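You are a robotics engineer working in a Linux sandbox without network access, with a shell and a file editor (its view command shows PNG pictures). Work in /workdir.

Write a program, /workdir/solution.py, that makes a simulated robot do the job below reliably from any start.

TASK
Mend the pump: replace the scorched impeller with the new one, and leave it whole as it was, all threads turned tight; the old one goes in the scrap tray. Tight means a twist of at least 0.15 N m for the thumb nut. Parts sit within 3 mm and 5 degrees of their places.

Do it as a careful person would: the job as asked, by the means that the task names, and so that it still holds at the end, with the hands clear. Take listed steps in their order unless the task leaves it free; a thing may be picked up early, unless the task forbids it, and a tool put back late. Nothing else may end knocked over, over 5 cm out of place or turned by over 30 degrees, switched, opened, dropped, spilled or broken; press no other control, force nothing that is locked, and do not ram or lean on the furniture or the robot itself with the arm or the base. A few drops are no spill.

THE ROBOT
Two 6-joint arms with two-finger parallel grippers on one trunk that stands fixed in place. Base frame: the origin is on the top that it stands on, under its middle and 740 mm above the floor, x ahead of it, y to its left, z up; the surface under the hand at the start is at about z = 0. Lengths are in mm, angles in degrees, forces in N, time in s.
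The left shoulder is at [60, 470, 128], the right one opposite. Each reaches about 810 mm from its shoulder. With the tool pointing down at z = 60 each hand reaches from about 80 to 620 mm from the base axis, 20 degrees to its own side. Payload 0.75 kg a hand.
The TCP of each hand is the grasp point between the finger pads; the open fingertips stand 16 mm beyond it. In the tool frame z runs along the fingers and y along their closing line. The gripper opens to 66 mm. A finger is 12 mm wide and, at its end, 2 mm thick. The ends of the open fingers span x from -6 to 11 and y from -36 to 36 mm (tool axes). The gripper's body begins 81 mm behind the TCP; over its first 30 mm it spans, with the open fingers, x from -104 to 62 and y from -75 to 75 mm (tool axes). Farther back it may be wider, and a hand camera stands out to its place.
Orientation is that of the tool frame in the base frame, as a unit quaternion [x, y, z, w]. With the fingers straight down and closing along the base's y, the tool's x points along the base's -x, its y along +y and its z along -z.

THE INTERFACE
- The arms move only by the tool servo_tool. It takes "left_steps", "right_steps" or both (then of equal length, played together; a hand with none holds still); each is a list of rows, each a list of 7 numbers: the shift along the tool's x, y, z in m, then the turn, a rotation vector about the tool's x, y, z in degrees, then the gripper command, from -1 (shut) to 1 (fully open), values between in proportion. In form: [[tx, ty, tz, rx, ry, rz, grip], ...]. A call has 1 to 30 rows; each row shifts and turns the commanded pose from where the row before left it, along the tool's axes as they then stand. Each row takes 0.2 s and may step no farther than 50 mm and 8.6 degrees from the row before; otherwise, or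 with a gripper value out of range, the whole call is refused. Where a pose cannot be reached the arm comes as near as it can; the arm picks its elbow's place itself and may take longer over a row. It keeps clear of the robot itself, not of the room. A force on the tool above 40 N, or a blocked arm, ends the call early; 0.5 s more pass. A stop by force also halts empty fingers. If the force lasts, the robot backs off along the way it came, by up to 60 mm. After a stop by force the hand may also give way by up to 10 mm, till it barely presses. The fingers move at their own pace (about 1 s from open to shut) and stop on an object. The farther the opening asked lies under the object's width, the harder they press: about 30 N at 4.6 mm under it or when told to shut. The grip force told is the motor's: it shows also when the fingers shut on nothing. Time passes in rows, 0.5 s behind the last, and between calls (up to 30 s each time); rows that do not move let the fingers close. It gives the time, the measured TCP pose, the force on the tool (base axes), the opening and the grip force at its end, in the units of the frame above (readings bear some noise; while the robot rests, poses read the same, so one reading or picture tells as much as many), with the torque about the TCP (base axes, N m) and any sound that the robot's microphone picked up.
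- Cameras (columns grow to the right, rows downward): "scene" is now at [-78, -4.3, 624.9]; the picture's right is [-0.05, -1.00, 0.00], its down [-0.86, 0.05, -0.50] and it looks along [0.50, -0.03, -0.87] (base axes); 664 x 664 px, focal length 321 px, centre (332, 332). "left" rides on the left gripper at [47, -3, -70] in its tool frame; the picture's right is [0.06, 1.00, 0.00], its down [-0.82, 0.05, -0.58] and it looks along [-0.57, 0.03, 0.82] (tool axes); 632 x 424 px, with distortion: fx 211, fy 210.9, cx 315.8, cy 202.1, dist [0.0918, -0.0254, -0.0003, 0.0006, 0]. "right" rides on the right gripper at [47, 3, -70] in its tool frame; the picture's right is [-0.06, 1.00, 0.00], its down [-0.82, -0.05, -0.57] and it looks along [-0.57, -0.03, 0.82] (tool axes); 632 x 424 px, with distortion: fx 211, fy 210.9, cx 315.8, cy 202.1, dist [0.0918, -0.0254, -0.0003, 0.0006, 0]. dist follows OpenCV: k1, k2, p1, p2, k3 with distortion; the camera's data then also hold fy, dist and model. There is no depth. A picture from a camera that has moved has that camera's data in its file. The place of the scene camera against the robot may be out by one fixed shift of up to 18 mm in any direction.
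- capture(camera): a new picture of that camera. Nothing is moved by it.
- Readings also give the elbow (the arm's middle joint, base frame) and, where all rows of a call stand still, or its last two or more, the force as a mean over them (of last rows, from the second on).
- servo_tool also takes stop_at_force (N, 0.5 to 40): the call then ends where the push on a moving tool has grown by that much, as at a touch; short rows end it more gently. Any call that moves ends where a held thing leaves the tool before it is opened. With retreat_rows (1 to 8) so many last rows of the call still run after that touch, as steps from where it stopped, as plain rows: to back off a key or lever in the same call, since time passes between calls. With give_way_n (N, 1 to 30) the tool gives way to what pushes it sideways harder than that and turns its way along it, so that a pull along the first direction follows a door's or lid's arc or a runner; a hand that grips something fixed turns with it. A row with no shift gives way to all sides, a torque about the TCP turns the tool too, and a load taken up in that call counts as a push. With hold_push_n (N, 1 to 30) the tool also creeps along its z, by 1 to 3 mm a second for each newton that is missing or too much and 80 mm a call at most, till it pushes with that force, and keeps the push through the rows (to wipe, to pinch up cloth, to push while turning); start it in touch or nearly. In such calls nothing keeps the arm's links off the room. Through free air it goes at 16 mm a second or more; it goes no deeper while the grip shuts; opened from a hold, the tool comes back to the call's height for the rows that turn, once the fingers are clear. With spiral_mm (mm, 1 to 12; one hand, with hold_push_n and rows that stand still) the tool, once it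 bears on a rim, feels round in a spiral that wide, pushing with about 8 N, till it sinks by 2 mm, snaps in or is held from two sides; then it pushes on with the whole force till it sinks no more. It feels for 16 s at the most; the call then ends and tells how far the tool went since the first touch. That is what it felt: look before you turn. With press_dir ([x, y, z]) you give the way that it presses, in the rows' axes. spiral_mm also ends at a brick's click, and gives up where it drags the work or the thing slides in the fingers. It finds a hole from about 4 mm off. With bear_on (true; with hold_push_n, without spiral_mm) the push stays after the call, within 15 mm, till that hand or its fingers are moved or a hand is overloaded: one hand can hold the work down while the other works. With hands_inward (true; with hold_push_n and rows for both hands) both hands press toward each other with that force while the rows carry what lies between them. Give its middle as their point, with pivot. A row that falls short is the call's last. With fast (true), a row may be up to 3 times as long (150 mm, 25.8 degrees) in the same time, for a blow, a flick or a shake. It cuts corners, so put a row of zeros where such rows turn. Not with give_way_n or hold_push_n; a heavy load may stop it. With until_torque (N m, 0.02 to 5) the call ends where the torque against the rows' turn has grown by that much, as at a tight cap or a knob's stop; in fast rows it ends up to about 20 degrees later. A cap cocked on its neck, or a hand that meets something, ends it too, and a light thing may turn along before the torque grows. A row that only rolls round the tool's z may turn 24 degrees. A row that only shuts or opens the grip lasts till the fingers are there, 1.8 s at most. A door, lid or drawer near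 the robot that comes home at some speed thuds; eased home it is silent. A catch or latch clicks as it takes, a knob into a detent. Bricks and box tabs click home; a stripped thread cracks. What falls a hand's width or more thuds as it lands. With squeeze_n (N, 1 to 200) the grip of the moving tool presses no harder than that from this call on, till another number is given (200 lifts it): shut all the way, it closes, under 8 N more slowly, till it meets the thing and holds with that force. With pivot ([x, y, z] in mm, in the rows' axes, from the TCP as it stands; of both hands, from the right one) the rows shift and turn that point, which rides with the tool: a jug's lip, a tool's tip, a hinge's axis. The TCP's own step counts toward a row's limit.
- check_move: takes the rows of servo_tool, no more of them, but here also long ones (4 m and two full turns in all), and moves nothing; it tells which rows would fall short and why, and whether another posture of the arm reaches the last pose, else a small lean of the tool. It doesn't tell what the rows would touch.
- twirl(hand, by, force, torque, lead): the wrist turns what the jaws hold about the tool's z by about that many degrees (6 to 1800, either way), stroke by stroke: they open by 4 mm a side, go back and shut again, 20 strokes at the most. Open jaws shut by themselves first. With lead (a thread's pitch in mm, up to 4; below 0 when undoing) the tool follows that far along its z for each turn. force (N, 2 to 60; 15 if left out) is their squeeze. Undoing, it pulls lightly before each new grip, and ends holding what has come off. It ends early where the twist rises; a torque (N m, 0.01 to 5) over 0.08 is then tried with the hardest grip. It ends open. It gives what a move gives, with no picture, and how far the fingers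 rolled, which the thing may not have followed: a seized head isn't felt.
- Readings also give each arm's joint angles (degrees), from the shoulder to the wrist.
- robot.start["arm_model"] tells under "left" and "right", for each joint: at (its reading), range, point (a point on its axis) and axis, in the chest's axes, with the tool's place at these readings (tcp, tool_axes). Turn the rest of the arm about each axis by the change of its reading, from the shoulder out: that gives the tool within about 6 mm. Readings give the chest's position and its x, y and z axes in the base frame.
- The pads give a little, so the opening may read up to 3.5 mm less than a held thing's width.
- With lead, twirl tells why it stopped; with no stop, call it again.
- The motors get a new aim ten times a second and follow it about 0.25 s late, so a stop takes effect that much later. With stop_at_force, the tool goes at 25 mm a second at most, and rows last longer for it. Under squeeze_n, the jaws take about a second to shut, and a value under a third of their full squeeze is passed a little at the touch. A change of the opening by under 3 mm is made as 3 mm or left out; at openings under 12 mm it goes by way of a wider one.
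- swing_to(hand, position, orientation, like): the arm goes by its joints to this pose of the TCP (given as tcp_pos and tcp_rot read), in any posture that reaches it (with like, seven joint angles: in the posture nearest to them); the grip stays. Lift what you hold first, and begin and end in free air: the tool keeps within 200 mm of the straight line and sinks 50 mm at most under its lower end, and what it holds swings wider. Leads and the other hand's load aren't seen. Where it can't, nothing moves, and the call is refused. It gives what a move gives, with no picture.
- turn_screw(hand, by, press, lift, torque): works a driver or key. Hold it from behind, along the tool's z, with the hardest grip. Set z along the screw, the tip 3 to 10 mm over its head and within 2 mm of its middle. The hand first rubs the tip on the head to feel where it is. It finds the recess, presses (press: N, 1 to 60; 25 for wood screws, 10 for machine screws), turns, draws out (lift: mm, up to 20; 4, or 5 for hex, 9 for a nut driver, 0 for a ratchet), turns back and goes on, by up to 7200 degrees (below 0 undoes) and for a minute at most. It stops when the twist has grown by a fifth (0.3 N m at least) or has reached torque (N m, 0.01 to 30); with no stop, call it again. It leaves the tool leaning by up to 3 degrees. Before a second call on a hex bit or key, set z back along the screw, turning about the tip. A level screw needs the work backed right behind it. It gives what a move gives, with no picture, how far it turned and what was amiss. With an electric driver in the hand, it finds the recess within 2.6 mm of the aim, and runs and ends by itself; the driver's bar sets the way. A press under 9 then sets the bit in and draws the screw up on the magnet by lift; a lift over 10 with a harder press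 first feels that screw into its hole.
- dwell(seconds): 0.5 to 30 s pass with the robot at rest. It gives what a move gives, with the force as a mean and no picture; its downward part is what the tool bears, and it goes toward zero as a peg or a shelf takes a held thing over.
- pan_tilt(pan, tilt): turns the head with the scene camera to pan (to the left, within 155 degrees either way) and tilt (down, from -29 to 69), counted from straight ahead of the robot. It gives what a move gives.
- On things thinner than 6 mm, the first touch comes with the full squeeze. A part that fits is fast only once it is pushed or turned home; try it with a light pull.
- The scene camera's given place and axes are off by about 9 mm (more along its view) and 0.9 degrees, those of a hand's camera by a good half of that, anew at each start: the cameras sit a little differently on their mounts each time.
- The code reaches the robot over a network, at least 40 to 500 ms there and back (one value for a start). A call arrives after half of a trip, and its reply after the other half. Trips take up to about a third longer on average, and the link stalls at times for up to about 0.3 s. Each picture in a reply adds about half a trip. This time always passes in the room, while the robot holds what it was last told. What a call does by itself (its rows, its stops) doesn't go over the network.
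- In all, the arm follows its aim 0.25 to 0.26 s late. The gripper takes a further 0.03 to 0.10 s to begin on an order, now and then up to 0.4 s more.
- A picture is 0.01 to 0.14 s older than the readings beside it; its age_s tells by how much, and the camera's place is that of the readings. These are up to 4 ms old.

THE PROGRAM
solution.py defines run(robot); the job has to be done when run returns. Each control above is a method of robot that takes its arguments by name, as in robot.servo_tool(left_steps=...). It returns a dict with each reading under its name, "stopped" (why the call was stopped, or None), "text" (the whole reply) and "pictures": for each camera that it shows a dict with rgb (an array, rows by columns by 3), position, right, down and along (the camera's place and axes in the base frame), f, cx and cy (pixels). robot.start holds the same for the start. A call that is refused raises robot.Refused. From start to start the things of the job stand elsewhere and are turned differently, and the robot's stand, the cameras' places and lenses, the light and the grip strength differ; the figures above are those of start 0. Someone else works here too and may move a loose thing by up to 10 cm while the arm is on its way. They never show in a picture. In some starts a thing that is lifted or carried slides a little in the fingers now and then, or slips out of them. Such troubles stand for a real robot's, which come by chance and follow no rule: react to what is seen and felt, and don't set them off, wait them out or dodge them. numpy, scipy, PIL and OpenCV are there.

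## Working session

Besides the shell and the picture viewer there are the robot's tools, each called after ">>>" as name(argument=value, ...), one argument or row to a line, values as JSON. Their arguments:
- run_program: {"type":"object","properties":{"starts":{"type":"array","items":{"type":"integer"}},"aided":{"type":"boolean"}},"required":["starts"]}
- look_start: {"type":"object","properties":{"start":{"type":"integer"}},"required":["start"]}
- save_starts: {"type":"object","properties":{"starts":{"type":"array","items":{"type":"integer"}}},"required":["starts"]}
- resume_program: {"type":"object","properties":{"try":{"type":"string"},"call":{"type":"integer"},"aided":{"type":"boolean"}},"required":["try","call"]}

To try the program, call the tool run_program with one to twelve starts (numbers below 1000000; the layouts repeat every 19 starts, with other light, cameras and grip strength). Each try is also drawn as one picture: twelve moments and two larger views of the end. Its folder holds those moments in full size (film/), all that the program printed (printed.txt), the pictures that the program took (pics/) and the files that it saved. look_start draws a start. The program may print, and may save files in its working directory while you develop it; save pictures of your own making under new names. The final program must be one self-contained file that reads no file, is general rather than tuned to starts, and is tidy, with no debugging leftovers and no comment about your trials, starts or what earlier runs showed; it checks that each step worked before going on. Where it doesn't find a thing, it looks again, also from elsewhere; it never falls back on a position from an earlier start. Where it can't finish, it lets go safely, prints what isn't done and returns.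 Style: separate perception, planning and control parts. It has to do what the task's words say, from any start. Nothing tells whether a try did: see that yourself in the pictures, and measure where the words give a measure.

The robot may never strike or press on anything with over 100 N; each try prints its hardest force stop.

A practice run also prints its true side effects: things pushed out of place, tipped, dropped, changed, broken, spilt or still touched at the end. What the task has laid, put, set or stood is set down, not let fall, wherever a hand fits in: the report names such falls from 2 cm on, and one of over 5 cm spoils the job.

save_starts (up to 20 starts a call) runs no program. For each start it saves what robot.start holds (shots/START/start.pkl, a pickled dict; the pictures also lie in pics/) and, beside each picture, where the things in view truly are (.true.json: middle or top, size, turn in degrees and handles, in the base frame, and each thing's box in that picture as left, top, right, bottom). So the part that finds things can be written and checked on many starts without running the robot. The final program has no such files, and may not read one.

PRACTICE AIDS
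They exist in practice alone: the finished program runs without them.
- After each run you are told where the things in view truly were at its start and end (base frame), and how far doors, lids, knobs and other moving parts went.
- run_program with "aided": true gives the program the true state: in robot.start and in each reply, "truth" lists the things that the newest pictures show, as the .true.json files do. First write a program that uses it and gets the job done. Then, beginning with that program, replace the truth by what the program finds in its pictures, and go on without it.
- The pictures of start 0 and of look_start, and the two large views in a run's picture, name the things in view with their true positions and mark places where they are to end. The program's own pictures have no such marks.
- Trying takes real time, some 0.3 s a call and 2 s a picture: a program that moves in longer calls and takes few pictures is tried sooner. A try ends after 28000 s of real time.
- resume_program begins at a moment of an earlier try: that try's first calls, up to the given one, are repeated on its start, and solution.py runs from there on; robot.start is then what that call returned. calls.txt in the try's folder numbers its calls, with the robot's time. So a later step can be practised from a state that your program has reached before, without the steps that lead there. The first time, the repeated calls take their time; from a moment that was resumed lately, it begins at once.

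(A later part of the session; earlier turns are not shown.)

```bash
cd /workdir && cat src/4_control.py
```

```text
# ========================================================================================= control

class Arm:
    """The kinematics of one arm, for its six joints that move. Joint angles are in radians."""

    MOVING = [0, 1, 3, 4, 5, 6]

    def __init__(self, start, side):
        model, chest = start['arm_model'][side], np.array(start['chest position'])
        self.side = side
        self.home = np.radians(model['at'])[self.MOVING]
        self.limits = np.radians(model['range'])[self.MOVING]
        self.points = np.array(model['point'])[self.MOVING] + chest
        self.axes = unit(np.array(model['axis'])[self.MOVING])
        self.span = np.linalg.norm(np.diff(self.points[[1, 2, 4]], axis=0), axis=1).sum()
        self.tool = make(Rotation.from_matrix(np.transpose(model['tool_axes'])).as_matrix(), model['tcp'] + chest)

    def forward(self, q):
        """The tool's pose and its Jacobian."""
        T, axes, points = np.eye(4), [], []
        for axis, point, angle in zip(self.axes, self.points, q - self.home):
            axes.append(T[:3, :3] @ axis)
            points.append(apply(T, point))
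            R = rot(axis * angle)
            T = T @ make(R, point - R @ point)
        T = T @ self.tool
        return T, np.vstack([np.cross(axes, T[:3, 3] - points).T, np.transpose(axes)])

    def pose(self, q):
        return self.forward(q)[0]

    def _miss(self, q, T):
        pose, J = self.forward(q)
        return np.r_[T[:3, 3] - pose[:3, 3], rotvec(T[:3, :3] @ pose[:3, :3].T)], J

    def inverse(self, T, q):
        """The joint angles near q that come closest to pose T."""
        weight = np.array([1, 1, 1, 200, 200, 200.])
        for _ in range(30):
            miss, J = self._miss(q, T)
            J = J * weight[:, None]
            step = np.linalg.solve(J.T @ J + np.eye(6), J.T @ (miss * weight))
            q = q + step * .3 / max(.3, abs(step).max())
            if abs(step).max() < 1e-6:
                break
        return q

    def solve(self, T):
        """Joint angles for T in the usual posture, and how many degrees the joints have to spare."""
        q = self.inverse(T, self.home)
        q[5] = (q[5] + np.pi) % (2 * np.pi) - np.pi
        spare = np.degrees(np.minimum(q - self.limits[:, 0], self.limits[:, 1] - q))
        return q, spare if abs(offset(self.pose(q), T)).max() < .5 else np.full(6, -1.)

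    def measured(self, reply):
        """The joint angles, sharpened by the finer reading of the tool's pose."""
        q = np.radians(reply[self.side + '_joint angles'])[self.MOVING]
        T = make(Rotation.from_quat(reply[self.side + '_tcp_rot']).as_matrix(), reply[self.side + '_tcp_pos'])
        miss, J = self._miss(q, T)
        weight = 1 / np.array([.05, .05, .05, 6e-4, 6e-4, 6e-4]) ** 2
        return q + np.linalg.solve(J.T @ (J * weight[:, None]) + np.eye(6) / 6e-4 ** 2, J.T @ (weight * miss))


class Hand:
    """Moves one hand, and makes up for its soft, sticking joints and for the errors of its readings.

    read is the tool's pose as the motors tell it and aim the pose commanded; pose is where the
    fingers truly are, as last corrected by sight.
    """

    SLACK = np.radians([.18, 1., .42, .13, .18, .15])      # each joint trails its aim by this much
    SAG = np.radians([0, -.65, .2, 0, -.1, 0])             # and needs this lead to bear the arm
    JITTER = np.radians([.08, .15, .18, .1, .13, .12])     # and ends a move this far off
    JOINT_SETS = [np.array(s, bool) for s in itertools.product((0, 1), repeat=6)][1:]
    OPEN = 66.

    def __init__(self, robot, side):
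        self.robot, self.side, self.arm = robot, side, Arm(robot.start, side)
        self.outward = 1 if side == 'left' else -1
        self.load = self.hold = None        # the thing in the fingers and its pose in the tool's frame
        self._note(robot.start)
        self.aim, self.bias, self.gap_order = self.read, self.SAG, self.OPEN
        self.mount = inv(self.read) @ View(robot.start['pictures'][side]).pose
        self.shift, self.turn = np.zeros(3), np.eye(3)
        self.calibrated = self.parked = False

    @property
    def pose(self):
        return make(self.turn @ self.read[:3, :3], self.read[:3, 3] + self.shift)

    @property
    def load_pose(self):
        return self.pose @ self.hold

    def _as_read(self, T):
        return make(self.turn.T @ T[:3, :3], T[:3, 3] - self.shift)

    def correct(self, pose):
        """Takes this to be where the tool truly is."""
        self.shift, self.turn = pose[:3, 3] - self.read[:3, 3], pose[:3, :3] @ self.read[:3, :3].T

    def spare(self, T):
        """How many degrees each joint has to spare at pose T; below zero if T is out of reach."""
        return self.arm.solve(self._as_read(T))[1]

    def reaches(self, *poses):
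        return all(self.spare(T).min() > 6 for T in poses)

    def roll_to(self, T):
        """By how many degrees the wrist has to roll to get to pose T."""
        return abs(np.degrees(self.arm.solve(self._as_read(T))[0][5] - self.q[5]))

    def look(self, hide_fingers=True):
        view = View(self.robot.capture(camera=self.side)['pictures'][self.side])
        view.pose = self.pose @ self.mount
        if hide_fingers:
            view.hide_fingers(self.pose, self.gap)
        return view

    def calibrate(self):
        """Finds how the camera sits against the fingers, from pictures of them at three gaps."""
        sights = []
        for gap in (14, 40, self.OPEN):
            self.grip(gap)
            view = self.look(hide_fingers=False)
            view.pose = self.mount
            sights.append((view, self.gap))
        fingers = find_fingers(sights)
        self.calibrated = fingers.holds(.6)
        if self.calibrated:
            self.mount = inv(fingers.pose) @ self.mount

    def _note(self, reply):
        self.q = self.arm.measured(reply)
        self.read = self.arm.pose(self.q)
        self.gap = reply[self.side + '_finger_gap']
        self.force = np.array(reply[self.side + '_wrist_force'])
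        self.twist = reply[self.side + '_torque'][2]
        self.heard = ' '.join(line for line in reply['text'].split('\n') if line.startswith('heard'))

    def _send(self, rows, **options):
        """Plays rows of (shift, turn, gap) in the tool's axes. Gives False if a stop ended them."""
        self.parked = False
        for first in range(0, len(rows), 30):
            steps, aim = [], self.aim
            for shift, turn, gap in rows[first:first + 30]:
                steps.append([float(x) for x in (*np.round(np.divide(shift, 1000), 4), *turn, gap / 33 - 1)])
                aim = aim @ make(rot(np.radians(turn)), shift)
            try:
                reply = self.robot.servo_tool(**{self.side + '_steps': steps}, **options)
            except self.robot.Refused as refusal:
                raise Mishap(f'a move was refused: {refusal}')
            self._note(reply)
            cut_short = reply['stopped'] or 'out of reach' in reply['text']
            self.aim, self.bias = (self.read, self.SAG) if cut_short else (aim, self.bias)
            if self.load and self.gap < self.load.part.gap - 6:
                lost, self.load = self.load, None
                lost.pose = upright(at(*(self.pose @ self.hold)[:2, 3], MAT_Z))
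                raise Mishap(f'the {lost.part.name} slipped out of the fingers')
            if cut_short and 'until_torque' in options:
                return False
            if cut_short:
                raise Mishap(f'the {self.side} arm was stopped: {reply["stopped"] or "out of reach"}')
        return True

    def _play(self, aims):
        rows, aim = [], self.aim
        for goal in aims:
            for T in between(aim, goal, 45, 8):
                step = inv(aim) @ T
                shift, turn = np.round(step[:3, 3], 1), np.round(np.degrees(rotvec(step[:3, :3])), 2)
                rows.append((shift, turn, self.gap_order))
                aim = aim @ make(rot(np.radians(turn)), shift)
        self._send(rows)

    def route(self, T, step=20):
        """The poses on the straight way to T, with the wrist rolling within its range."""
        goal, spare = self.arm.solve(self._as_read(T))
        if spare.min() < 2:
            raise Mishap(f'the {self.side} arm cannot reach its goal')
        start, way = self.pose[:3, 3], T[:3, 3] - self.pose[:3, 3]
        turn = max(np.degrees(abs(goal - self.q)[[0, 3, 4, 5]].max()), np.linalg.norm(offset(self.pose, T)[3:]))
        n = int(np.ceil(max(np.linalg.norm(way) / step, turn / 7, 1)))
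        return [make(self.turn @ self.arm.pose(self.q + t * (goal - self.q))[:3, :3], start + t * way)
                for t in np.arange(1, n + 1) / n]

    def follow(self, poses, free=True):
        """Runs through the poses, each joint's aim leading by its slack. free: nothing will be touched."""
        path = [self.q]
        for T in poses:
            path.append(self.arm.inverse(self._as_read(T), path[-1]))
        aims, lead = [], np.zeros(6)
        for i in range(1, len(path)):
            ahead = path[min(i + 1, len(poses))] - path[i - 1]
            lead = np.where(abs(ahead) > 2e-4, np.sign(ahead) * self.SLACK, lead)
            if i == 1 and len(poses) > 1:
                aims.append(self.arm.pose(path[0] + self.bias + .8 * lead))
            aims.append(self.arm.pose(path[i] + self.bias + lead))
        self._play(aims)
        if free:
            self.bias = self.bias + .3 * np.clip(path[-1] - self.q, -.03, .03)

    def move(self, T, step=20, free=True):
        self.follow(self.route(T, step), free)

    def settle(self, T, tolerance, tries=10):
        """Nudges the joints that help most, till the tool is at T within the tolerance."""
        scale = np.repeat(tolerance, [2, 1, 2, 1])
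        for _ in range(tries):
            if within(offset(self.pose, T), tolerance):
                break
            miss = offset(self.read, self._as_read(T)) / scale
            J = self.arm.forward(self.q)[1] * (np.repeat([1, 180 / np.pi], 3) / scale)[:, None]
            options = []
            for joints in self.JOINT_SETS:
                step = np.zeros(6)
                step[joints] = np.linalg.lstsq(J[:, joints], miss, rcond=None)[0]
                left_over = ((miss - J @ step) ** 2).sum() + .3 * ((J * self.JITTER)[:, joints] ** 2).sum()
                options.append((left_over, step))
            step = min(options, key=lambda option: option[0])[1]
            goal = self.q + step
            self._play([self.arm.pose(goal + self.bias + .8 * np.sign(step) * self.SLACK)])
            self.bias = self.bias + .5 * np.clip(goal - self.q, -.02, .02)

    def push(self, shift, turn=(0, 0, 0)):
        """Shifts the aim and turns it about the load's foot. Gives how far the tool followed in height."""
        before, R = self.pose[2, 3], rot(np.radians(turn))
        lever = self.pose[:3, 3] - self.load_pose[:3, 3] if self.load else np.zeros(3)
        self._play([make(R @ self.aim[:3, :3], self.aim[:3, 3] + shift + R @ lever - lever)])
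        return abs(self.pose[2, 3] - before)

    def relax(self):
        """Takes the aim back to where the tool is, so that it presses on nothing."""
        self._play([self.arm.pose(self.q + self.bias)])

    def roll(self, steps, **options):
        """Rolls about the tool's axis by steps of (angle, gap)."""
        done = self._send([((0, 0, 0), (0, 0, angle), gap) for angle, gap in steps], **options)
        self.gap_order = steps[-1][1]
        return done

    def grip(self, gap):
        self.roll([(0, gap)])

    def release(self, opening):
        self.relax()
        self.load = None
        self.grip(opening)
```

```bash
cd /workdir && cat src/5_planning.py
```

```text
# ======================================================================================== planning

@dataclass(eq=False)
class Thing:
    """A loose thing: on its seat in the pump's frame, or else last seen at pose."""
    part: Part
    seat: np.ndarray = None
    pose: np.ndarray = None


class Block(NamedTuple):
    """An obstacle: a rectangle, widened by a radius, that reaches up to a top."""
    pose: np.ndarray
    top: float
    radius: float = 0
    half: tuple = (0, 0)

    def distances(self, points):
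        out = abs(apply(inv(upright(self.pose)), points)[:, :2]) - self.half
        return np.hypot(*np.maximum(out, 0).T) + np.minimum(out.max(1), 0) - self.radius


@dataclass
class World:
    """What is known of the bench."""
    pump: np.ndarray = None
    mat: np.ndarray = None
    mat_half: np.ndarray = None
    nuts: list = field(default_factory=lambda: [Thing(NUT, seat) for seat in NUT_SEATS])
    housing: Thing = field(default_factory=lambda: Thing(HOUSING, HOUSING_SEAT))
    old: Thing = field(default_factory=lambda: Thing(OLD_IMPELLER, IMPELLER_SEAT))
    new: Thing = field(default_factory=lambda: Thing(NEW_IMPELLER))
    tray: Thing = field(default_factory=lambda: Thing(TRAY))

    @property
    def things(self):
        return [*self.nuts, self.housing, self.old, self.new, self.tray]

    def pose_of(self, thing):
        return thing.pose if thing.seat is None else self.pump @ thing.seat

    def inset(self, point):
        """How far the point lies inside the mat."""
        return (self.mat_half - abs(apply(inv(self.mat), point)[:2])).min()

    def pump_shape(self, unsure=None):
        """The motor with all that sits on it; the edges of the unsure thing are left out."""
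        shape = Shape().join(MOTOR, at())
        for thing in self.things:
            if thing.seat is not None:
                shape.join(thing.part.shape, thing.seat, edges=thing is not unsure)
        return shape

    def blocks(self, *ignored):
        blocks = [Block(self.pump, 25, half=(55, 70)), Block(self.pump @ at(y=-30), 58, half=(24, 30)),
                  Block(self.pump, 89, 36), *(Block(self.pump @ at(*stud), 123, 9) for stud in STUDS)]
        for thing in self.things:
            pose = self.pose_of(thing)
            if pose is None or thing in ignored:
                continue
            top = pose[2, 3] + thing.part.height
            if thing.part is HOUSING:
                blocks += [Block(pose, top, 14), Block(pose, top - 29, 56),
                           Block(pose @ at(x=-50), top - 32, half=(18, 10))]
            elif thing.part is TRAY:
                blocks.append(Block(pose, top, half=(60, 48)))
            else:
                blocks.append(Block(pose, top + tilt_of(pose) / 3, thing.part.radius))
        return blocks

    def walls(self):
        """What the hand must keep off: the robot's mast and the leaflet that leans back behind the mat."""
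        return [Block(at(), 2000, 45),
                *(Block(self.mat @ at(x=self.mat_half[0] + 114 + .7 * low), top, half=(100, 900))
                  for low, top in ((0, 60), (60, 120), (120, 2000)))]

    def within_bounds(self, point):
        """Whether a loose thing may lie here: on the mat or near it, but not behind it."""
        return self.inset(point) > -130 and apply(inv(self.mat), point)[0] < self.mat_half[0] + 10

    def in_tray(self, thing):
        return thing.pose is not None and self.tray.pose is not None and bool(
            np.all(abs(apply(inv(self.tray.pose), thing.pose[:3, 3])[:2]) < (42, 30)))


def tool_at(height, yaw):
    """The tool pointing down, with its fingertips at this height."""
    return at(z=height + TIP, yaw=yaw) @ np.diag([-1., 1, -1, 1])


def gripper_points(gap):
    """Points on the outside of the gripper, in the tool's frame."""
    points = []
    for back in range(0, 97, 8):
        width, thickness = min(6 + .38 * back, 28), min(2 + .43 * back, 27)
        points += itertools.product((-width, 0, width), np.outer((1, -1), (gap / 2, gap / 2 + thickness)).ravel(),
                                    [TIP - back])
    points += itertools.product((-25, 0, 25), np.linspace(-77, 77, 11), [-80])
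    points += itertools.product((38, 50, 62), (-10, 10), [-72])
    points += itertools.product(np.linspace(-115, -45, 6), (-30, -10, 10, 30), (-100, -150))
    return np.vstack([points, circle(45, 12) + [0, 0, -200]])


def hand_points(hand):
    points = gripper_points(hand.gap)
    if hand.load:
        points = np.vstack([points, apply(hand.hold, np.vstack(hand.load.part.shape.hulls))])
    return points


def clearance(points, blocks):
    return min(np.maximum(block.distances(points), points[:, 2] - block.top).min() for block in blocks)


def lift_needed(points, blocks, margin=18, floor=40):
    lifts = [floor - points[:, 2].min()]
    for block in blocks:
        over = block.distances(points) < margin + 6
        if over.any():
            lifts.append(block.top + margin - points[over, 2].min())
    return max(lifts)


def plan_way(hand, goal, blocks):
    """Poses that lead to the goal over all blocks, and no higher than that takes."""
    poses, points = [hand.pose, *hand.route(goal)], hand_points(hand)
    lowest = min(hand.pose[2, 3], goal[2, 3])
    heights = np.array([max(lowest, T[2, 3] + lift_needed(apply(T, points), blocks)) for T in poses])
    heights[[0, -1]] = np.maximum(heights[[0, -1]], [hand.pose[2, 3], goal[2, 3]])
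    steps = np.arange(len(poses))
    heights = (heights - 22 * abs(steps[:, None] - steps)).max(1)
    way = [raised(T, z - T[2, 3]) for T, z in zip(poses, heights)]
    rise = between(hand.pose, way[0], 12, 7) if heights[0] > hand.pose[2, 3] + 1 else []
    drop = between(way[-1], goal, 12, 7) if heights[-1] > goal[2, 3] + 1 else []
    return rise + way[1:] + drop


def pick_pose(hand, world, options, points, blocks, lift):
    """Of the tool's poses, the one to take: within reach, clear of all blocks and with little roll.

    It has to be within reach when raised by lift, too. Gives its index, or None.
    """
    def cost(T):
        room = min(clearance(apply(raised(T, h), points), blocks + walls) for h in (0, lift))
        return 30 * max(0, 18 - room) + hand.roll_to(T) / 3 + 3 * max(0, 25 - hand.spare(T)[5])

    walls = world.walls()
    usable = [i for i, T in enumerate(options)
              if hand.reaches(T, raised(T, lift)) and clearance(apply(T, points), walls) > 0]
    return min(usable, key=lambda i: cost(options[i]), default=None)


def hover_lift(part):
    """How far over its grip the hand stands to look at a part."""
    return part.height - part.hold + 32


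def plan_grip(hand, world, thing):
    """The tool's pose in the thing's frame for gripping it, or None."""
    part, pose = thing.part, world.pose_of(thing)
    grips = [tool_at(part.hold, yaw) for yaw in part.grips]
    slopes = [abs((pose @ grip)[2, 1]) for grip in grips]
    grips = [grip for grip, slope in zip(grips, slopes) if slope < min(slopes) + .1]
    blocks = [] if thing.seat is not None else world.blocks(thing)
    best = pick_pose(hand, world, [pose @ grip for grip in grips], gripper_points(part.opening), blocks,
                     hover_lift(part))
    return None if best is None else grips[best]


def plan_put(hand, world, places, blocks):
    """Of the places for the hand's load, the one to take, or None."""
    part = hand.load.part
    best = pick_pose(hand, world, [T @ inv(hand.hold) for T in places], gripper_points(part.opening), blocks, 60)
    return None if best is None else places[best]


def turns_of(pose, step):
    return [pose @ at(yaw=yaw) for yaw in range(0, 360, step)]


def ease(hand, poses):
    """How easily the hand gets to the poses of its TCP, pointing down: the least joint reserve."""
    return min(hand.spare(make(tool_at(0, 0)[:3, :3], T[:3, 3]))[:5].min() for T in poses)


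def plan_parking(world, thing, hands, seen_clutter):
    """A free spot on the mat, near the pump and within easy reach of all these hands."""
    part, blocks = thing.part, world.blocks(thing)
    if part is NUT and world.housing.seat is not None:
        blocks.append(Block(plan_parking(world, world.housing, hands, seen_clutter), 0, HOUSING.radius))
    grid = np.mgrid[-world.mat_half[0]:world.mat_half[0]:10, -world.mat_half[1]:world.mat_half[1]:10]
    spots = apply(world.mat, np.pad(grid.reshape(2, -1).T, ((0, 0), (0, 1))))
    for hand in hands:
        spots = spots[np.hypot(*(spots - hand.arm.points[0])[:, :2].T) < hand.arm.span]
    inset = np.array([world.inset(spot) for spot in spots]) - part.radius
    room = np.min([block.distances(spots) for block in blocks], 0) - part.radius
    tidy = cKDTree(np.vstack([seen_clutter, world.pump[:2, 3]])).query(spots[:, :2])[0] - part.radius
    from_pump = np.hypot(*(spots - world.pump[:3, 3])[:, :2].T)
    wishes = (inset, 40), (room, 42), (tidy, 25), (from_pump, 150)
    cost = from_pump + 20 * sum(np.maximum(0, wanted - value) for value, wanted in wishes)
    free = [at(*spots[i]) for i in np.argsort(cost) if inset[i] > 0 and room[i] > 10 and tidy[i] > 4]
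    for reserve in (20, 10):
        for spot in free:
            if all(ease(hand, [raised(spot, part.hold + TIP + h) for h in (0, 70)]) > reserve for hand in hands):
                return spot
    raise Trouble(f'there is no free spot for the {part.name}')
```

```bash
cd /workdir && cat src/6_job.py
```

```text
# ========================================================================================= the job

ROUGH, FINE = (1., 1.5, 1.2, 2.), (.55, .8, .8, 1.)
STROKE = 96             # the roll of one stroke on a nut
TIGHT = .25             # N m beyond the wrist's friction


class Bench:
    """Finds, takes, carries and puts things, and keeps the world up to date."""

    def __init__(self, robot):
        self.robot, self.world = robot, World()
        self.hands = [Hand(robot, 'left'), Hand(robot, 'right')]
        self.scene_shift = np.zeros(3)

    # ---- getting about

    def travel(self, hand, goal, *ignored):
        hand.follow(plan_way(hand, goal, self.world.blocks(hand.load, *ignored)))

    def rest(self, hand):
        if hand.parked:
            return
        goal = at(270, 390 * hand.outward) @ tool_at(230, 0)
        if self.world.pump is None:
            hand.move(goal)
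        else:
            self.travel(hand, goal)
        hand.parked = True

    def engage(self, hand):
        """Clears the bench for this hand. Before its first work it is calibrated on the pump."""
        for other in self.hands:
            if other is not hand:
                self.rest(other)
        if not hand.calibrated:
            self.calibrate(hand)
            self.hover_over_pump(hand)

    def calibrate(self, hand):
        for roll in (0, 50, -100):
            if roll:
                hand.move(hand.pose @ at(yaw=roll))
            hand.calibrate()
            if hand.calibrated:
                return
        raise Trouble(f'the {hand.side} camera does not make out its fingers')

    def hover_over_pump(self, hand):
        """Looks at the pump from above, or from as near as the hand gets, and corrects the hand by it."""
        top = max(block.top for block in self.world.blocks())
        views = [at(*self.world.pump[:2, 3]) @ at(y=hand.outward * aside) @ tool_at(top + height, yaw)
                 for aside in (0, 60, 120, 180) for height in (45, 25) for yaw in (0, 180, 30, -30)]
        for view in itertools.islice(filter(hand.reaches, views), 0, 8, 2):
            self.travel(hand, view)
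            if self.fix(hand, hand.look(), leeway=70):
                return
        raise PumpLost('the pump is not seen from above')

    # ---- seeing

    def scene(self):
        view = View(self.robot.capture(camera='scene')['pictures']['scene'])
        view.pose = shifted(view.pose, self.scene_shift)
        return view

    def head_turns(self):
        """Scene views, one after the other, each with the head turned elsewhere."""
        yield self.scene()
        for pan, tilt in ((0, 58), (25, 55), (-25, 55), (0, 58)):
            self.robot.pan_tilt(pan=pan, tilt=tilt)
            yield self.scene()

    def survey(self):
        """Finds mat, pump, tray and new impeller, and gives the hand that suits the pump best."""
        world = self.world
        for hand in self.hands:
            self.rest(hand)
        for view in self.head_turns():
            mat = find_mat(view)
            if mat:
                world.mat, world.mat_half = mat
                pump = find_pump(view, world.pump_shape(), lambda point: world.inset(point) > 0)
                if pump.holds(.5, 60):
                    break
        else:
            raise Trouble('the pump is not found')
        world.pump = at(*pump.pose[:2, 3], 0, yaw_of(pump.pose))
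        hand = max(self.hands, key=lambda h: ease(h, [raised(world.pump @ seat, 70) for seat in NUT_SEATS]))
        self.engage(hand)
        world.pump = shifted(world.pump, -hand.shift * [1, 1, 0])
        hand.shift = hand.shift * [0, 0, 1]
        self.scene_shift = world.pump[:3, 3] - pump.pose[:3, 3]
        view.pose = shifted(view.pose, self.scene_shift)
        world.mat, world.mat_half = find_mat(view)
        for thing in (world.tray, world.new):
            thing.pose = next(iter(self.candidates(view, thing)), None)
        return hand

    def relocate_pump(self):
        """Looks for the pump all around its last place."""
        world = self.world
        for hand in self.hands:
            self.rest(hand)
        for view in self.head_turns():
            fit = find_pump_near(view, world.pump_shape(), world.pump)
            if fit.holds(.5, 40):
                top = view.on_level(view.project(apply(fit.pose, MOTOR_CENTRE)), MOTOR_CENTRE[2])[0]
                pump = at(*top[:2], 0, yaw_of(fit.pose))
                if not within(offset(pump, world.pump), (15, 1, 1, 6)):
                    world.pump = pump
                return
        raise Trouble('the pump is not found')

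    def fix(self, hand, view, unsure=None, leeway=0):
        """Corrects the hand's pose, and the view's, by the pump in the view."""
        shape, pump = self.world.pump_shape(unsure), self.world.pump
        fit = track_pump(view, shape, pump, leeway)
        if not leeway and not fit.holds(.6, 40):
            fit = best_of([fit, track_pump(view, shape, pump, 30)])
        if fit.holds(.5, 30):
            hand.correct(pump @ inv(fit.pose) @ hand.pose)
            view.pose = hand.pose @ hand.mount
        return fit.holds(.5, 30)

    def see_pump(self, hand, unsure=None, leeway=0):
        view = self.see_load(hand) if hand.load else hand.look()
        if not self.fix(hand, view, unsure, leeway):
            raise PumpLost('the pump is not seen clearly')
        return view

    def see_load(self, hand):
        """Measures how the load sits in the fingers. Gives the view, with the load masked."""
        view, part = hand.look(), hand.load.part
        fit = track_part(view, part, hand.load_pose, (2, 3, 3, 3))
        if not fit.holds(.65):
            fit = best_of([fit, track_part(view, part, hand.load_pose, (6, 6, 15, 15), leeway=20)])
        if not fit.holds(.45):
            raise Mishap(f'the {part.name} is not seen in the fingers')
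        hand.hold = inv(hand.pose) @ fit.pose
        view.hide(part.shape, fit.pose)
        return view

    def candidates(self, view, thing):
        """Where the view shows the thing's colour and no other known thing is; the likeliest first."""
        world = self.world
        others = [world.pose_of(other) for other in world.things if other is not thing and other.part is thing.part]
        for other in world.things:
            if other.seat is not None:
                view.hide(other.part.shape, world.pose_of(other))
        view.hide(MOTOR, world.pump)
        places = [T for T in colour_places(view, thing.part) if world.within_bounds(T[:3, 3])
                  and all(pose is None or apart(T, pose) > 20 for pose in others)]
        last = world.pump if thing.pose is None else thing.pose
        return sorted(places, key=lambda T: apart(T, last) - 2 * min(0, world.inset(T[:3, 3])))

    def spot(self, hand, thing):
        """Looks for a loose thing from where the hand is, and notes its pose if it is found."""
        view, part = self.see_load(hand) if hand.load else hand.look(), thing.part
        seen = view.hidden.copy()
        places = self.candidates(view, thing)[:3]
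        view.hidden = seen
        if thing.pose is not None and all(apart(place, thing.pose) > 15 for place in places):
            places.append(upright(thing.pose))
        for place in places:
            fit = find_part(view, part, place)
            if fit.holds(.55, 20) and colour_share(view, part, fit.pose) > .4:
                thing.pose = fit.pose
                return True
        return False

    def search(self, thing):
        """Finds a thing that is not where it was: by the scene camera, then from above."""
        world = self.world
        for hand in self.hands:
            if not hand.load:
                self.rest(hand)
        last = world.pump if thing.pose is None else thing.pose
        grid = [world.mat @ at(x, y) for x in (-160, -40, 80) for y in range(-300, 301, 150)]
        places = self.candidates(self.scene(), thing)[:3] + sorted([last, *grid], key=lambda T: apart(T, last))
        for place in places:
            hand = next((h for h in self.hands if h.load), None) or max(self.hands, key=lambda h: ease(h, [place]))
            self.engage(hand)
            views = [at(*place[:2, 3]) @ tool_at(MAT_Z + thing.part.height + 70, yaw) for yaw in range(0, 360, 45)]
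            blocks = world.blocks(hand.load)
            views = [raised(T, max(0, lift_needed(apply(T, hand_points(hand)), blocks))) for T in views]
            best = pick_pose(hand, world, views, hand_points(hand), [], 0)
            if best is not None:
                self.travel(hand, views[best])
                if self.spot(hand, thing):
                    return
        raise Trouble(f'the {thing.part.name} is not found')

    # ---- taking and putting

    def close_in(self, hand, thing, grip, watch):
        """Brings the open fingers round the thing; watch() looks and updates what is known."""
        part = thing.part
        for back, tolerance in ((min(part.height - part.hold + 6, 30), ROUGH), (0, FINE)):
            def goal():
                return self.world.pose_of(thing) @ raised(grip, back)

            hand.move(goal(), step=4)
            for _ in range(5):
                hand.settle(goal(), tolerance)
                if not back:
                    hand.relax()
                watch()
                if within(offset(hand.pose, goal()), 2 * np.array(tolerance)):
                    break
            else:
                raise Mishap(f'the fingers do not get round the {part.name}')

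    def shut_on(self, hand, thing):
        hand.grip(0)
        if abs(hand.gap - thing.part.gap) > 3:
            raise Mishap(f'the fingers shut to {hand.gap} mm on the {thing.part.name}')

    def carry(self, hand, thing):
        """Notes that the thing is in the fingers."""
        hand.load, hand.hold = thing, inv(hand.pose) @ self.world.pose_of(thing)
        thing.seat = thing.pose = None

    def reach_on_pump(self, hand, thing, grip):
        self.engage(hand)
        hand.grip(thing.part.opening)
        self.travel(hand, raised(self.world.pose_of(thing) @ grip, hover_lift(thing.part)))
        self.see_pump(hand, leeway=40)

    def pick_up(self, thing, preferred):
        """Takes a loose thing from the bench, with the preferred hand if it can. Gives the hand."""
        world, part = self.world, thing.part
        if thing.pose is None:
            self.search(thing)
        for _ in range(8):
            for hand in sorted(self.hands, key=lambda h: h is not preferred):
                grip = plan_grip(hand, world, thing)
                if grip is not None:
                    break
            else:
                raise Trouble(f'the {part.name} is out of reach')
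            self.engage(hand)
            if hand.gap_order != part.opening:
                hand.grip(part.opening)
            self.travel(hand, thing.pose @ raised(grip, hover_lift(part)), thing)
            if not self.spot(hand, thing):
                self.search(thing)
                continue
            grip = plan_grip(hand, world, thing)
            if grip is not None and within(offset(hand.pose, thing.pose @ raised(grip, hover_lift(part))), (12, 15, 8, 20)):
                break
        else:
            raise Mishap(f'the {part.name} does not stay put')

        def watch():
            view = hand.look()
            fit = levelled(view, part, track_part(view, part, thing.pose, (4, 4, 4, 5), leeway=10))
            if not fit.holds(.5):
                raise Mishap(f'the {part.name} is no longer between the fingers')
            thing.pose = fit.pose

        self.close_in(hand, thing, grip, watch)
        self.shut_on(hand, thing)
        self.carry(hand, thing)
        hand.move(raised(hand.pose, 30), step=6)
        self.see_load(hand)
        return hand

    def fetch(self, thing, hands):
        """Gets a loose thing into one of these hands, by way of the other hand if it is out of reach."""
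        for _ in range(3):
            hand = next((h for h in self.hands if h.load is thing), None) or self.pick_up(thing, hands[0])
            if hand in hands:
                return hand
            self.park(hand, self.hands)
        raise Trouble(f'the {thing.part.name} cannot be handed over')

    def set_down(self, hand, place):
        """Lowers the load onto the level place till it bears, lets go and rises."""
        thing, part = hand.load, hand.load.part
        hand.move(raised(place, 12) @ inv(hand.hold), step=5)
        free = [hand.force[2]]
        while hand.load_pose[2, 3] > place[2, 3] - 25 and len(free) < 20:
            if hand.push([0, 0, -2.5]) < 1.5 and hand.force[2] > np.median(free) + 3:
                break
            free.append(min(hand.force[2], np.median(free) + 2))
        else:
            raise Mishap(f'the {part.name} finds nothing to stand on')
        if hand.load_pose[2, 3] > place[2, 3] + 10:
            raise Mishap(f'something lies where the {part.name} is to go')
        thing.pose = hand.load_pose
        hand.release(part.opening)
        hand.move(raised(hand.pose, hover_lift(part)), step=6)
        if not self.spot(hand, thing):
            raise Mishap(f'the {part.name} is not seen where it was put')

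    def park(self, hand, hands):
        """Puts the load on a free spot of the mat that these hands reach."""
        world, thing = self.world, hand.load
        spot = plan_parking(world, thing, hands, clutter(self.scene()))
        place = plan_put(hand, world, turns_of(spot, 30), world.blocks(thing))
        if place is None:
            raise Trouble(f'the {thing.part.name} cannot be put down')
        self.travel(hand, raised(place, 32) @ inv(hand.hold))
        self.see_load(hand)
        self.set_down(hand, place)

    def insert(self, hand, seat, depth, force):
        """Lowers the load over its seat till it bears with this force, at most depth over the seat.

        The pictures guide it all the way. Gives whether it was heard to snap in.
        """
        part, goal = hand.load.part, self.world.pump @ seat

        def over(height):
            return raised(goal, height) @ inv(hand.hold)

        self.travel(hand, over(part.entry + 22))
        self.see_pump(hand, leeway=40)
        hand.settle(over(part.entry + 20), FINE, tries=5)
        self.see_pump(hand)
        hand.move(over(part.entry + 9), step=2)
        for _ in range(50):
            self.see_pump(hand)
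            miss = offset(goal, hand.load_pose)
            home = miss[2] < depth
            if 'snap' in hand.heard or home and hand.force[2] > force:
                return 'snap' in hand.heard
            if not home and hand.force[2] > 11:
                break
            astray = -1 < miss[2] - part.entry < 4 and np.hypot(*miss[:2]) > .8
            give = .25 * beyond(hand.force[:2], 5)
            hand.push([*(give - .5 * miss[:2]), -1 if astray else -3], -.3 * beyond(miss[3:], .5))
        raise Mishap(f'the {part.name} sticks {miss[2]:.1f} mm over its seat')

    def comes_up(self, hand, by=7):
        """Whether what the fingers grip follows a light pull."""
        before = hand.pose
        hand.move(raised(before, by), step=2, free=False)
        return hand.pose[2, 3] - before[2, 3] > by / 2

    def recover(self):
        """After a mishap: frees the fingers and rises."""
        for hand in self.hands:
            if hand.parked:
                continue
            if not hand.load:
                hand.release(min(max(hand.gap + 10, hand.gap_order), hand.OPEN))
            for lift in (45, 25):
                if hand.reaches(raised(hand.pose, lift)):
                    hand.move(raised(hand.pose, lift), step=4, free=False)
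                    break


class Repair(Bench):
    """The steps of the repair. Each starts from the world as it is, so that it can be repeated."""

    worker = None

    def steps(self):
        world = self.world
        return [('find the pump', self.begin),
                *((f'take off nut {i + 1}', self.take_off_nut, nut) for i, nut in enumerate(world.nuts)),
                ('take off the housing', self.take_off_housing),
                ('put the scorched impeller in the tray', self.scrap_old_impeller),
                ('fit the new impeller', self.fit_new_impeller),
                ('put the housing back', self.fit_housing),
                *((f'tighten nut {i + 1}', self.fit_nut, nut, NUT_SEATS[i]) for i, nut in enumerate(world.nuts)),
                ('check the pump', self.inspect)]

    def attempt(self, step, *arguments, tries=6):
        for remaining in reversed(range(tries)):
            try:
                return step(*arguments)
            except Mishap as mishap:
                if not remaining:
                    raise
                print(f'{mishap}; trying again')
                try:
                    self.recover()
                    if isinstance(mishap, PumpLost):
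                        self.relocate_pump()
                except Mishap as second:
                    print(second)

    def begin(self):
        self.worker = self.survey()

    def hands_for(self, *poses):
        """The hands that can work at these poses, the one that does so most easily first."""
        poses = [raised(T, TIP + 50) for T in poses]
        hands = sorted(self.hands, key=lambda hand: -ease(hand, poses))
        return [hand for hand in hands if ease(hand, poses) > 8]

    def put_aside(self, hand, thing):
        if hand.load is thing:
            self.park(hand, [hand])
        elif not self.spot(hand, thing):
            self.search(thing)

    # ---- nuts

    def nut_grip(self, hand, seat, way):
        """The grip at the start of a stroke (way: 1 tightens, -1 undoes), in the nut's frame."""
        middle = max((0, 180), key=lambda yaw: hand.spare(self.world.pump @ seat @ tool_at(NUT.hold, yaw))[5])
        return tool_at(NUT.hold, middle + way * STROKE / 2)

    def watch_nut(self, hand, nut):
        """Measures the nut's height over its seat."""
        view = self.see_pump(hand, unsure=nut)
        fit = track_part(view, NUT, self.world.pose_of(nut), (.5, 5, 1, 1))
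        if not fit.holds(.5):
            raise Mishap('the nut is not seen on its stud')
        nut.seat = raised(nut.seat, (inv(self.world.pump) @ fit.pose)[2, 3] - nut.seat[2, 3])
        return nut.seat[2, 3] - NUT_SEATS[0][2, 3]

    def reach_nut(self, hand, nut, grip):
        self.reach_on_pump(hand, nut, grip)
        self.close_in(hand, nut, grip, lambda: self.watch_nut(hand, nut))

    def stay_over(self, hand, nut, grip):
        height = self.watch_nut(hand, nut)
        goal = self.world.pose_of(nut) @ grip
        if abs(offset(hand.pose, goal)[5]) > 5:
            hand.move(goal)
        if not within(offset(hand.pose, goal), (1.3, 1.8, 2, 5)):
            hand.settle(goal, (.8, 1.2, 1.2, 2))
            hand.relax()
        return height

    @staticmethod
    def stroke(way, rate=24):
        """The rows of one stroke on a nut and those of the way back with open fingers."""
        ahead = [(0, 0)] + [(way * rate, 0)] * (STROKE // rate) + [(0, 0)]
        back = [(0, NUT.opening)] + [(-way * 24, NUT.opening)] * (STROKE // 24) + [(0, NUT.opening)]
        return ahead, back

    def take_off_nut(self, nut):
        hand = self.worker
        if nut.seat is not None:
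            grip = self.nut_grip(hand, nut.seat, -1)
            self.reach_nut(hand, nut, grip)
            heights = []
            for _ in range(24):
                hand.roll(2 * sum(self.stroke(-1), []))
                heights.append(self.stay_over(hand, nut, grip))
                stalled = len(heights) > 3 and heights[-1] < heights[-3] + .3
                if heights[-1] > THREAD_LENGTH - .3 or stalled:
                    hand.settle(self.world.pose_of(nut) @ grip, FINE)
                    self.shut_on(hand, nut)
                    before = hand.pose
                    if self.comes_up(hand):
                        break
                    hand.release(NUT.opening)
            else:
                raise Trouble('a nut does not come off')
            nut.seat = raised(nut.seat, hand.pose[2, 3] - before[2, 3])
            self.carry(hand, nut)
            hand.move(raised(hand.pose, 12), step=2)
            self.see_load(hand)
        self.put_aside(hand, nut)

    def fit_nut(self, nut, seat):
        hand = self.worker
        grip = self.nut_grip(hand, seat, 1)
        if nut.seat is None:
            self.fetch(nut, [hand])
            hand.hold = hand.hold @ at(yaw=yaw_of(inv(hand.hold) @ inv(grip)))
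            self.insert(hand, seat, depth=NUT.entry - 2, force=4.5)
            hand.load, nut.seat = None, raised(seat, THREAD_LENGTH)
            hand.roll(sum(self.stroke(1), []))
            hand.relax()
        else:
            self.reach_nut(hand, nut, grip)
        friction = []
        for _ in range(45):
            height = self.stay_over(hand, nut, grip)
            if height > 2:
                hand.roll(2 * sum(self.stroke(1), []))
                continue
            ahead, back = self.stroke(1, rate=8)
            if hand.roll(ahead, until_torque=.15):
                friction.append(hand.twist)
                hand.roll(back)
                continue
            tight = self.tighten(hand, TIGHT + np.clip(np.median(friction or [0]), .04, .1))
            hand.release(NUT.opening)
            if tight:
                break
        else:
            raise Trouble('a nut does not run down its thread')
        if self.watch_nut(hand, nut) > 1.5:
            raise Trouble('a nut binds over its seat')
        hand.move(raised(hand.pose, hover_lift(NUT)), step=5)

    @staticmethod
    def tighten(hand, twist):
        for _ in range(12):
            hand.roll([(3, 0)])
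            if hand.twist > twist:
                return True
        return False

    # ---- housing

    def take_off_housing(self):
        hand, housing = self.worker, self.world.housing
        if housing.seat is not None:
            self.grip_on_pump(hand, housing)
            self.draw_off(hand, housing)
        self.put_aside(hand, housing)

    def grip_on_pump(self, hand, thing):
        grip = plan_grip(hand, self.world, thing)
        if grip is None:
            raise Trouble(f'the {thing.part.name} is out of reach')
        self.reach_on_pump(hand, thing, grip)
        self.close_in(hand, thing, grip, lambda: self.see_pump(hand))
        self.shut_on(hand, thing)

    def draw_off(self, hand, thing):
        """Pulls the gripped thing straight up till it is clear of the studs."""
        start, part = hand.pose, thing.part
        if not self.comes_up(hand):
            for _ in range(16):
                hand.push([*(.25 * beyond(hand.force[:2], 4)), 3.5])
                if hand.pose[2, 3] > start[2, 3] + 4 or hand.force[2] < -33:
                    break
        if hand.pose[2, 3] < start[2, 3] + 3 or abs(hand.gap - part.gap) > 3:
            raise Mishap(f'the {part.name} does not come off')
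        seat = thing.seat
        thing.seat = raised(seat, hand.pose[2, 3] - start[2, 3])
        self.carry(hand, thing)
        hand.hold = inv(start) @ self.world.pump @ seat
        hand.move(raised(start, 128 - seat[2, 3]), step=2.5)
        self.see_load(hand)

    def fit_housing(self):
        world = self.world
        hand = self.fetch(world.housing, [self.worker])
        self.insert(hand, HOUSING_SEAT, depth=2, force=9)
        self.leave_on_pump(hand, HOUSING_SEAT)

    def leave_on_pump(self, hand, seat):
        """Lets go of the load and checks that it sits on its seat."""
        thing, part = hand.load, hand.load.part
        hand.release(part.opening)
        thing.seat = seat
        hand.move(raised(hand.pose, hover_lift(part)), step=3)
        view = self.see_pump(hand, unsure=thing)
        fit = track_part(view, part, self.world.pose_of(thing), (2, 3, 3, 3))
        if not fit.holds(.5) or not within(offset(fit.pose, self.world.pose_of(thing)), (2, 2.2, 3.5, 4.5)):
            raise Mishap(f'the {part.name} does not sit on its seat')

    # ---- impellers

    def scrap_old_impeller(self):
        world, old, tray = self.world, self.world.old, self.world.tray
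        if tray.pose is None:
            self.search(tray)
        if old.seat is not None:
            at_pump = self.hands_for(world.pose_of(old))
            hand = next((h for h in at_pump if h in self.hands_for(tray.pose)), self.worker)
            self.grip_on_pump(hand, old)
            self.draw_off(hand, old)
        elif old.pose is not None:
            self.search(old)
        for _ in range(5):
            if world.in_tray(old):
                return
            hand = self.fetch(old, self.hands_for(tray.pose))
            floor = raised(upright(tray.pose), TRAY_FLOOR)
            place = plan_put(hand, world, turns_of(floor, 90), world.blocks(old, tray))
            if place is None:
                raise Trouble('the tray is out of reach')
            self.travel(hand, raised(place, 45) @ inv(hand.hold))
            if not self.see_tray(hand):
                self.search(tray)
            elif apart(tray.pose, place) < 20:
                self.set_down(hand, shifted(place, tray.pose[:3, 3] + [0, 0, TRAY_FLOOR] - place[:3, 3]))
        raise Mishap('the scorched impeller is not in the tray')

    def see_tray(self, hand):
        view, tray = self.see_load(hand), self.world.tray
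        fit = track_part(view, TRAY, upright(tray.pose), (15, 4, .5, 6), leeway=40)
        if fit.holds(.5, 15) and colour_share(view, TRAY, fit.pose) > .7:
            tray.pose = upright(fit.pose)
            return True
        return False

    def fit_new_impeller(self):
        world, new = self.world, self.world.new
        hand = self.fetch(new, self.hands_for(world.pump @ IMPELLER_SEAT))
        place = plan_put(hand, world, turns_of(world.pump @ IMPELLER_SEAT, 90), [])
        if place is None:
            raise Trouble('the shaft is out of reach')
        seat = inv(world.pump) @ place
        if not self.insert(hand, seat, depth=4, force=30) and self.comes_up(hand, 5):
            raise Mishap('the new impeller has not snapped on')
        self.leave_on_pump(hand, seat)

    def inspect(self):
        """Tries every nut once more, and sees to it that the scorched impeller still lies in the tray."""
        hand = self.worker
        for nut, seat in zip(self.world.nuts, NUT_SEATS):
            self.reach_nut(hand, nut, self.nut_grip(hand, seat, 1))
            self.shut_on(hand, nut)
            tight = self.tighten(hand, TIGHT + .03)
            hand.release(NUT.opening)
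            hand.move(raised(hand.pose, hover_lift(NUT)), step=5)
            if not tight:
                self.fit_nut(nut, seat)
        self.scrap_old_impeller()

    def leave(self):
        """Puts down whatever is still held and takes the hands clear."""
        for hand in self.hands:
            try:
                if hand.load:
                    self.park(hand, [hand])
                if not hand.parked:
                    self.recover()
                    self.rest(hand)
            except Trouble as trouble:
                print(f'the {hand.side} hand is not clear: {trouble}')


def run(robot):
    repair = Repair(robot)
    steps = repair.steps()
    try:
        while steps:
            repair.attempt(*steps[0][1:])
            steps.pop(0)
        print('The pump is mended.')
    except Trouble as trouble:
        print(f'Giving up: {trouble}. Not done: {"; ".join(step[0] for step in steps)}.')
    repair.leave()
```

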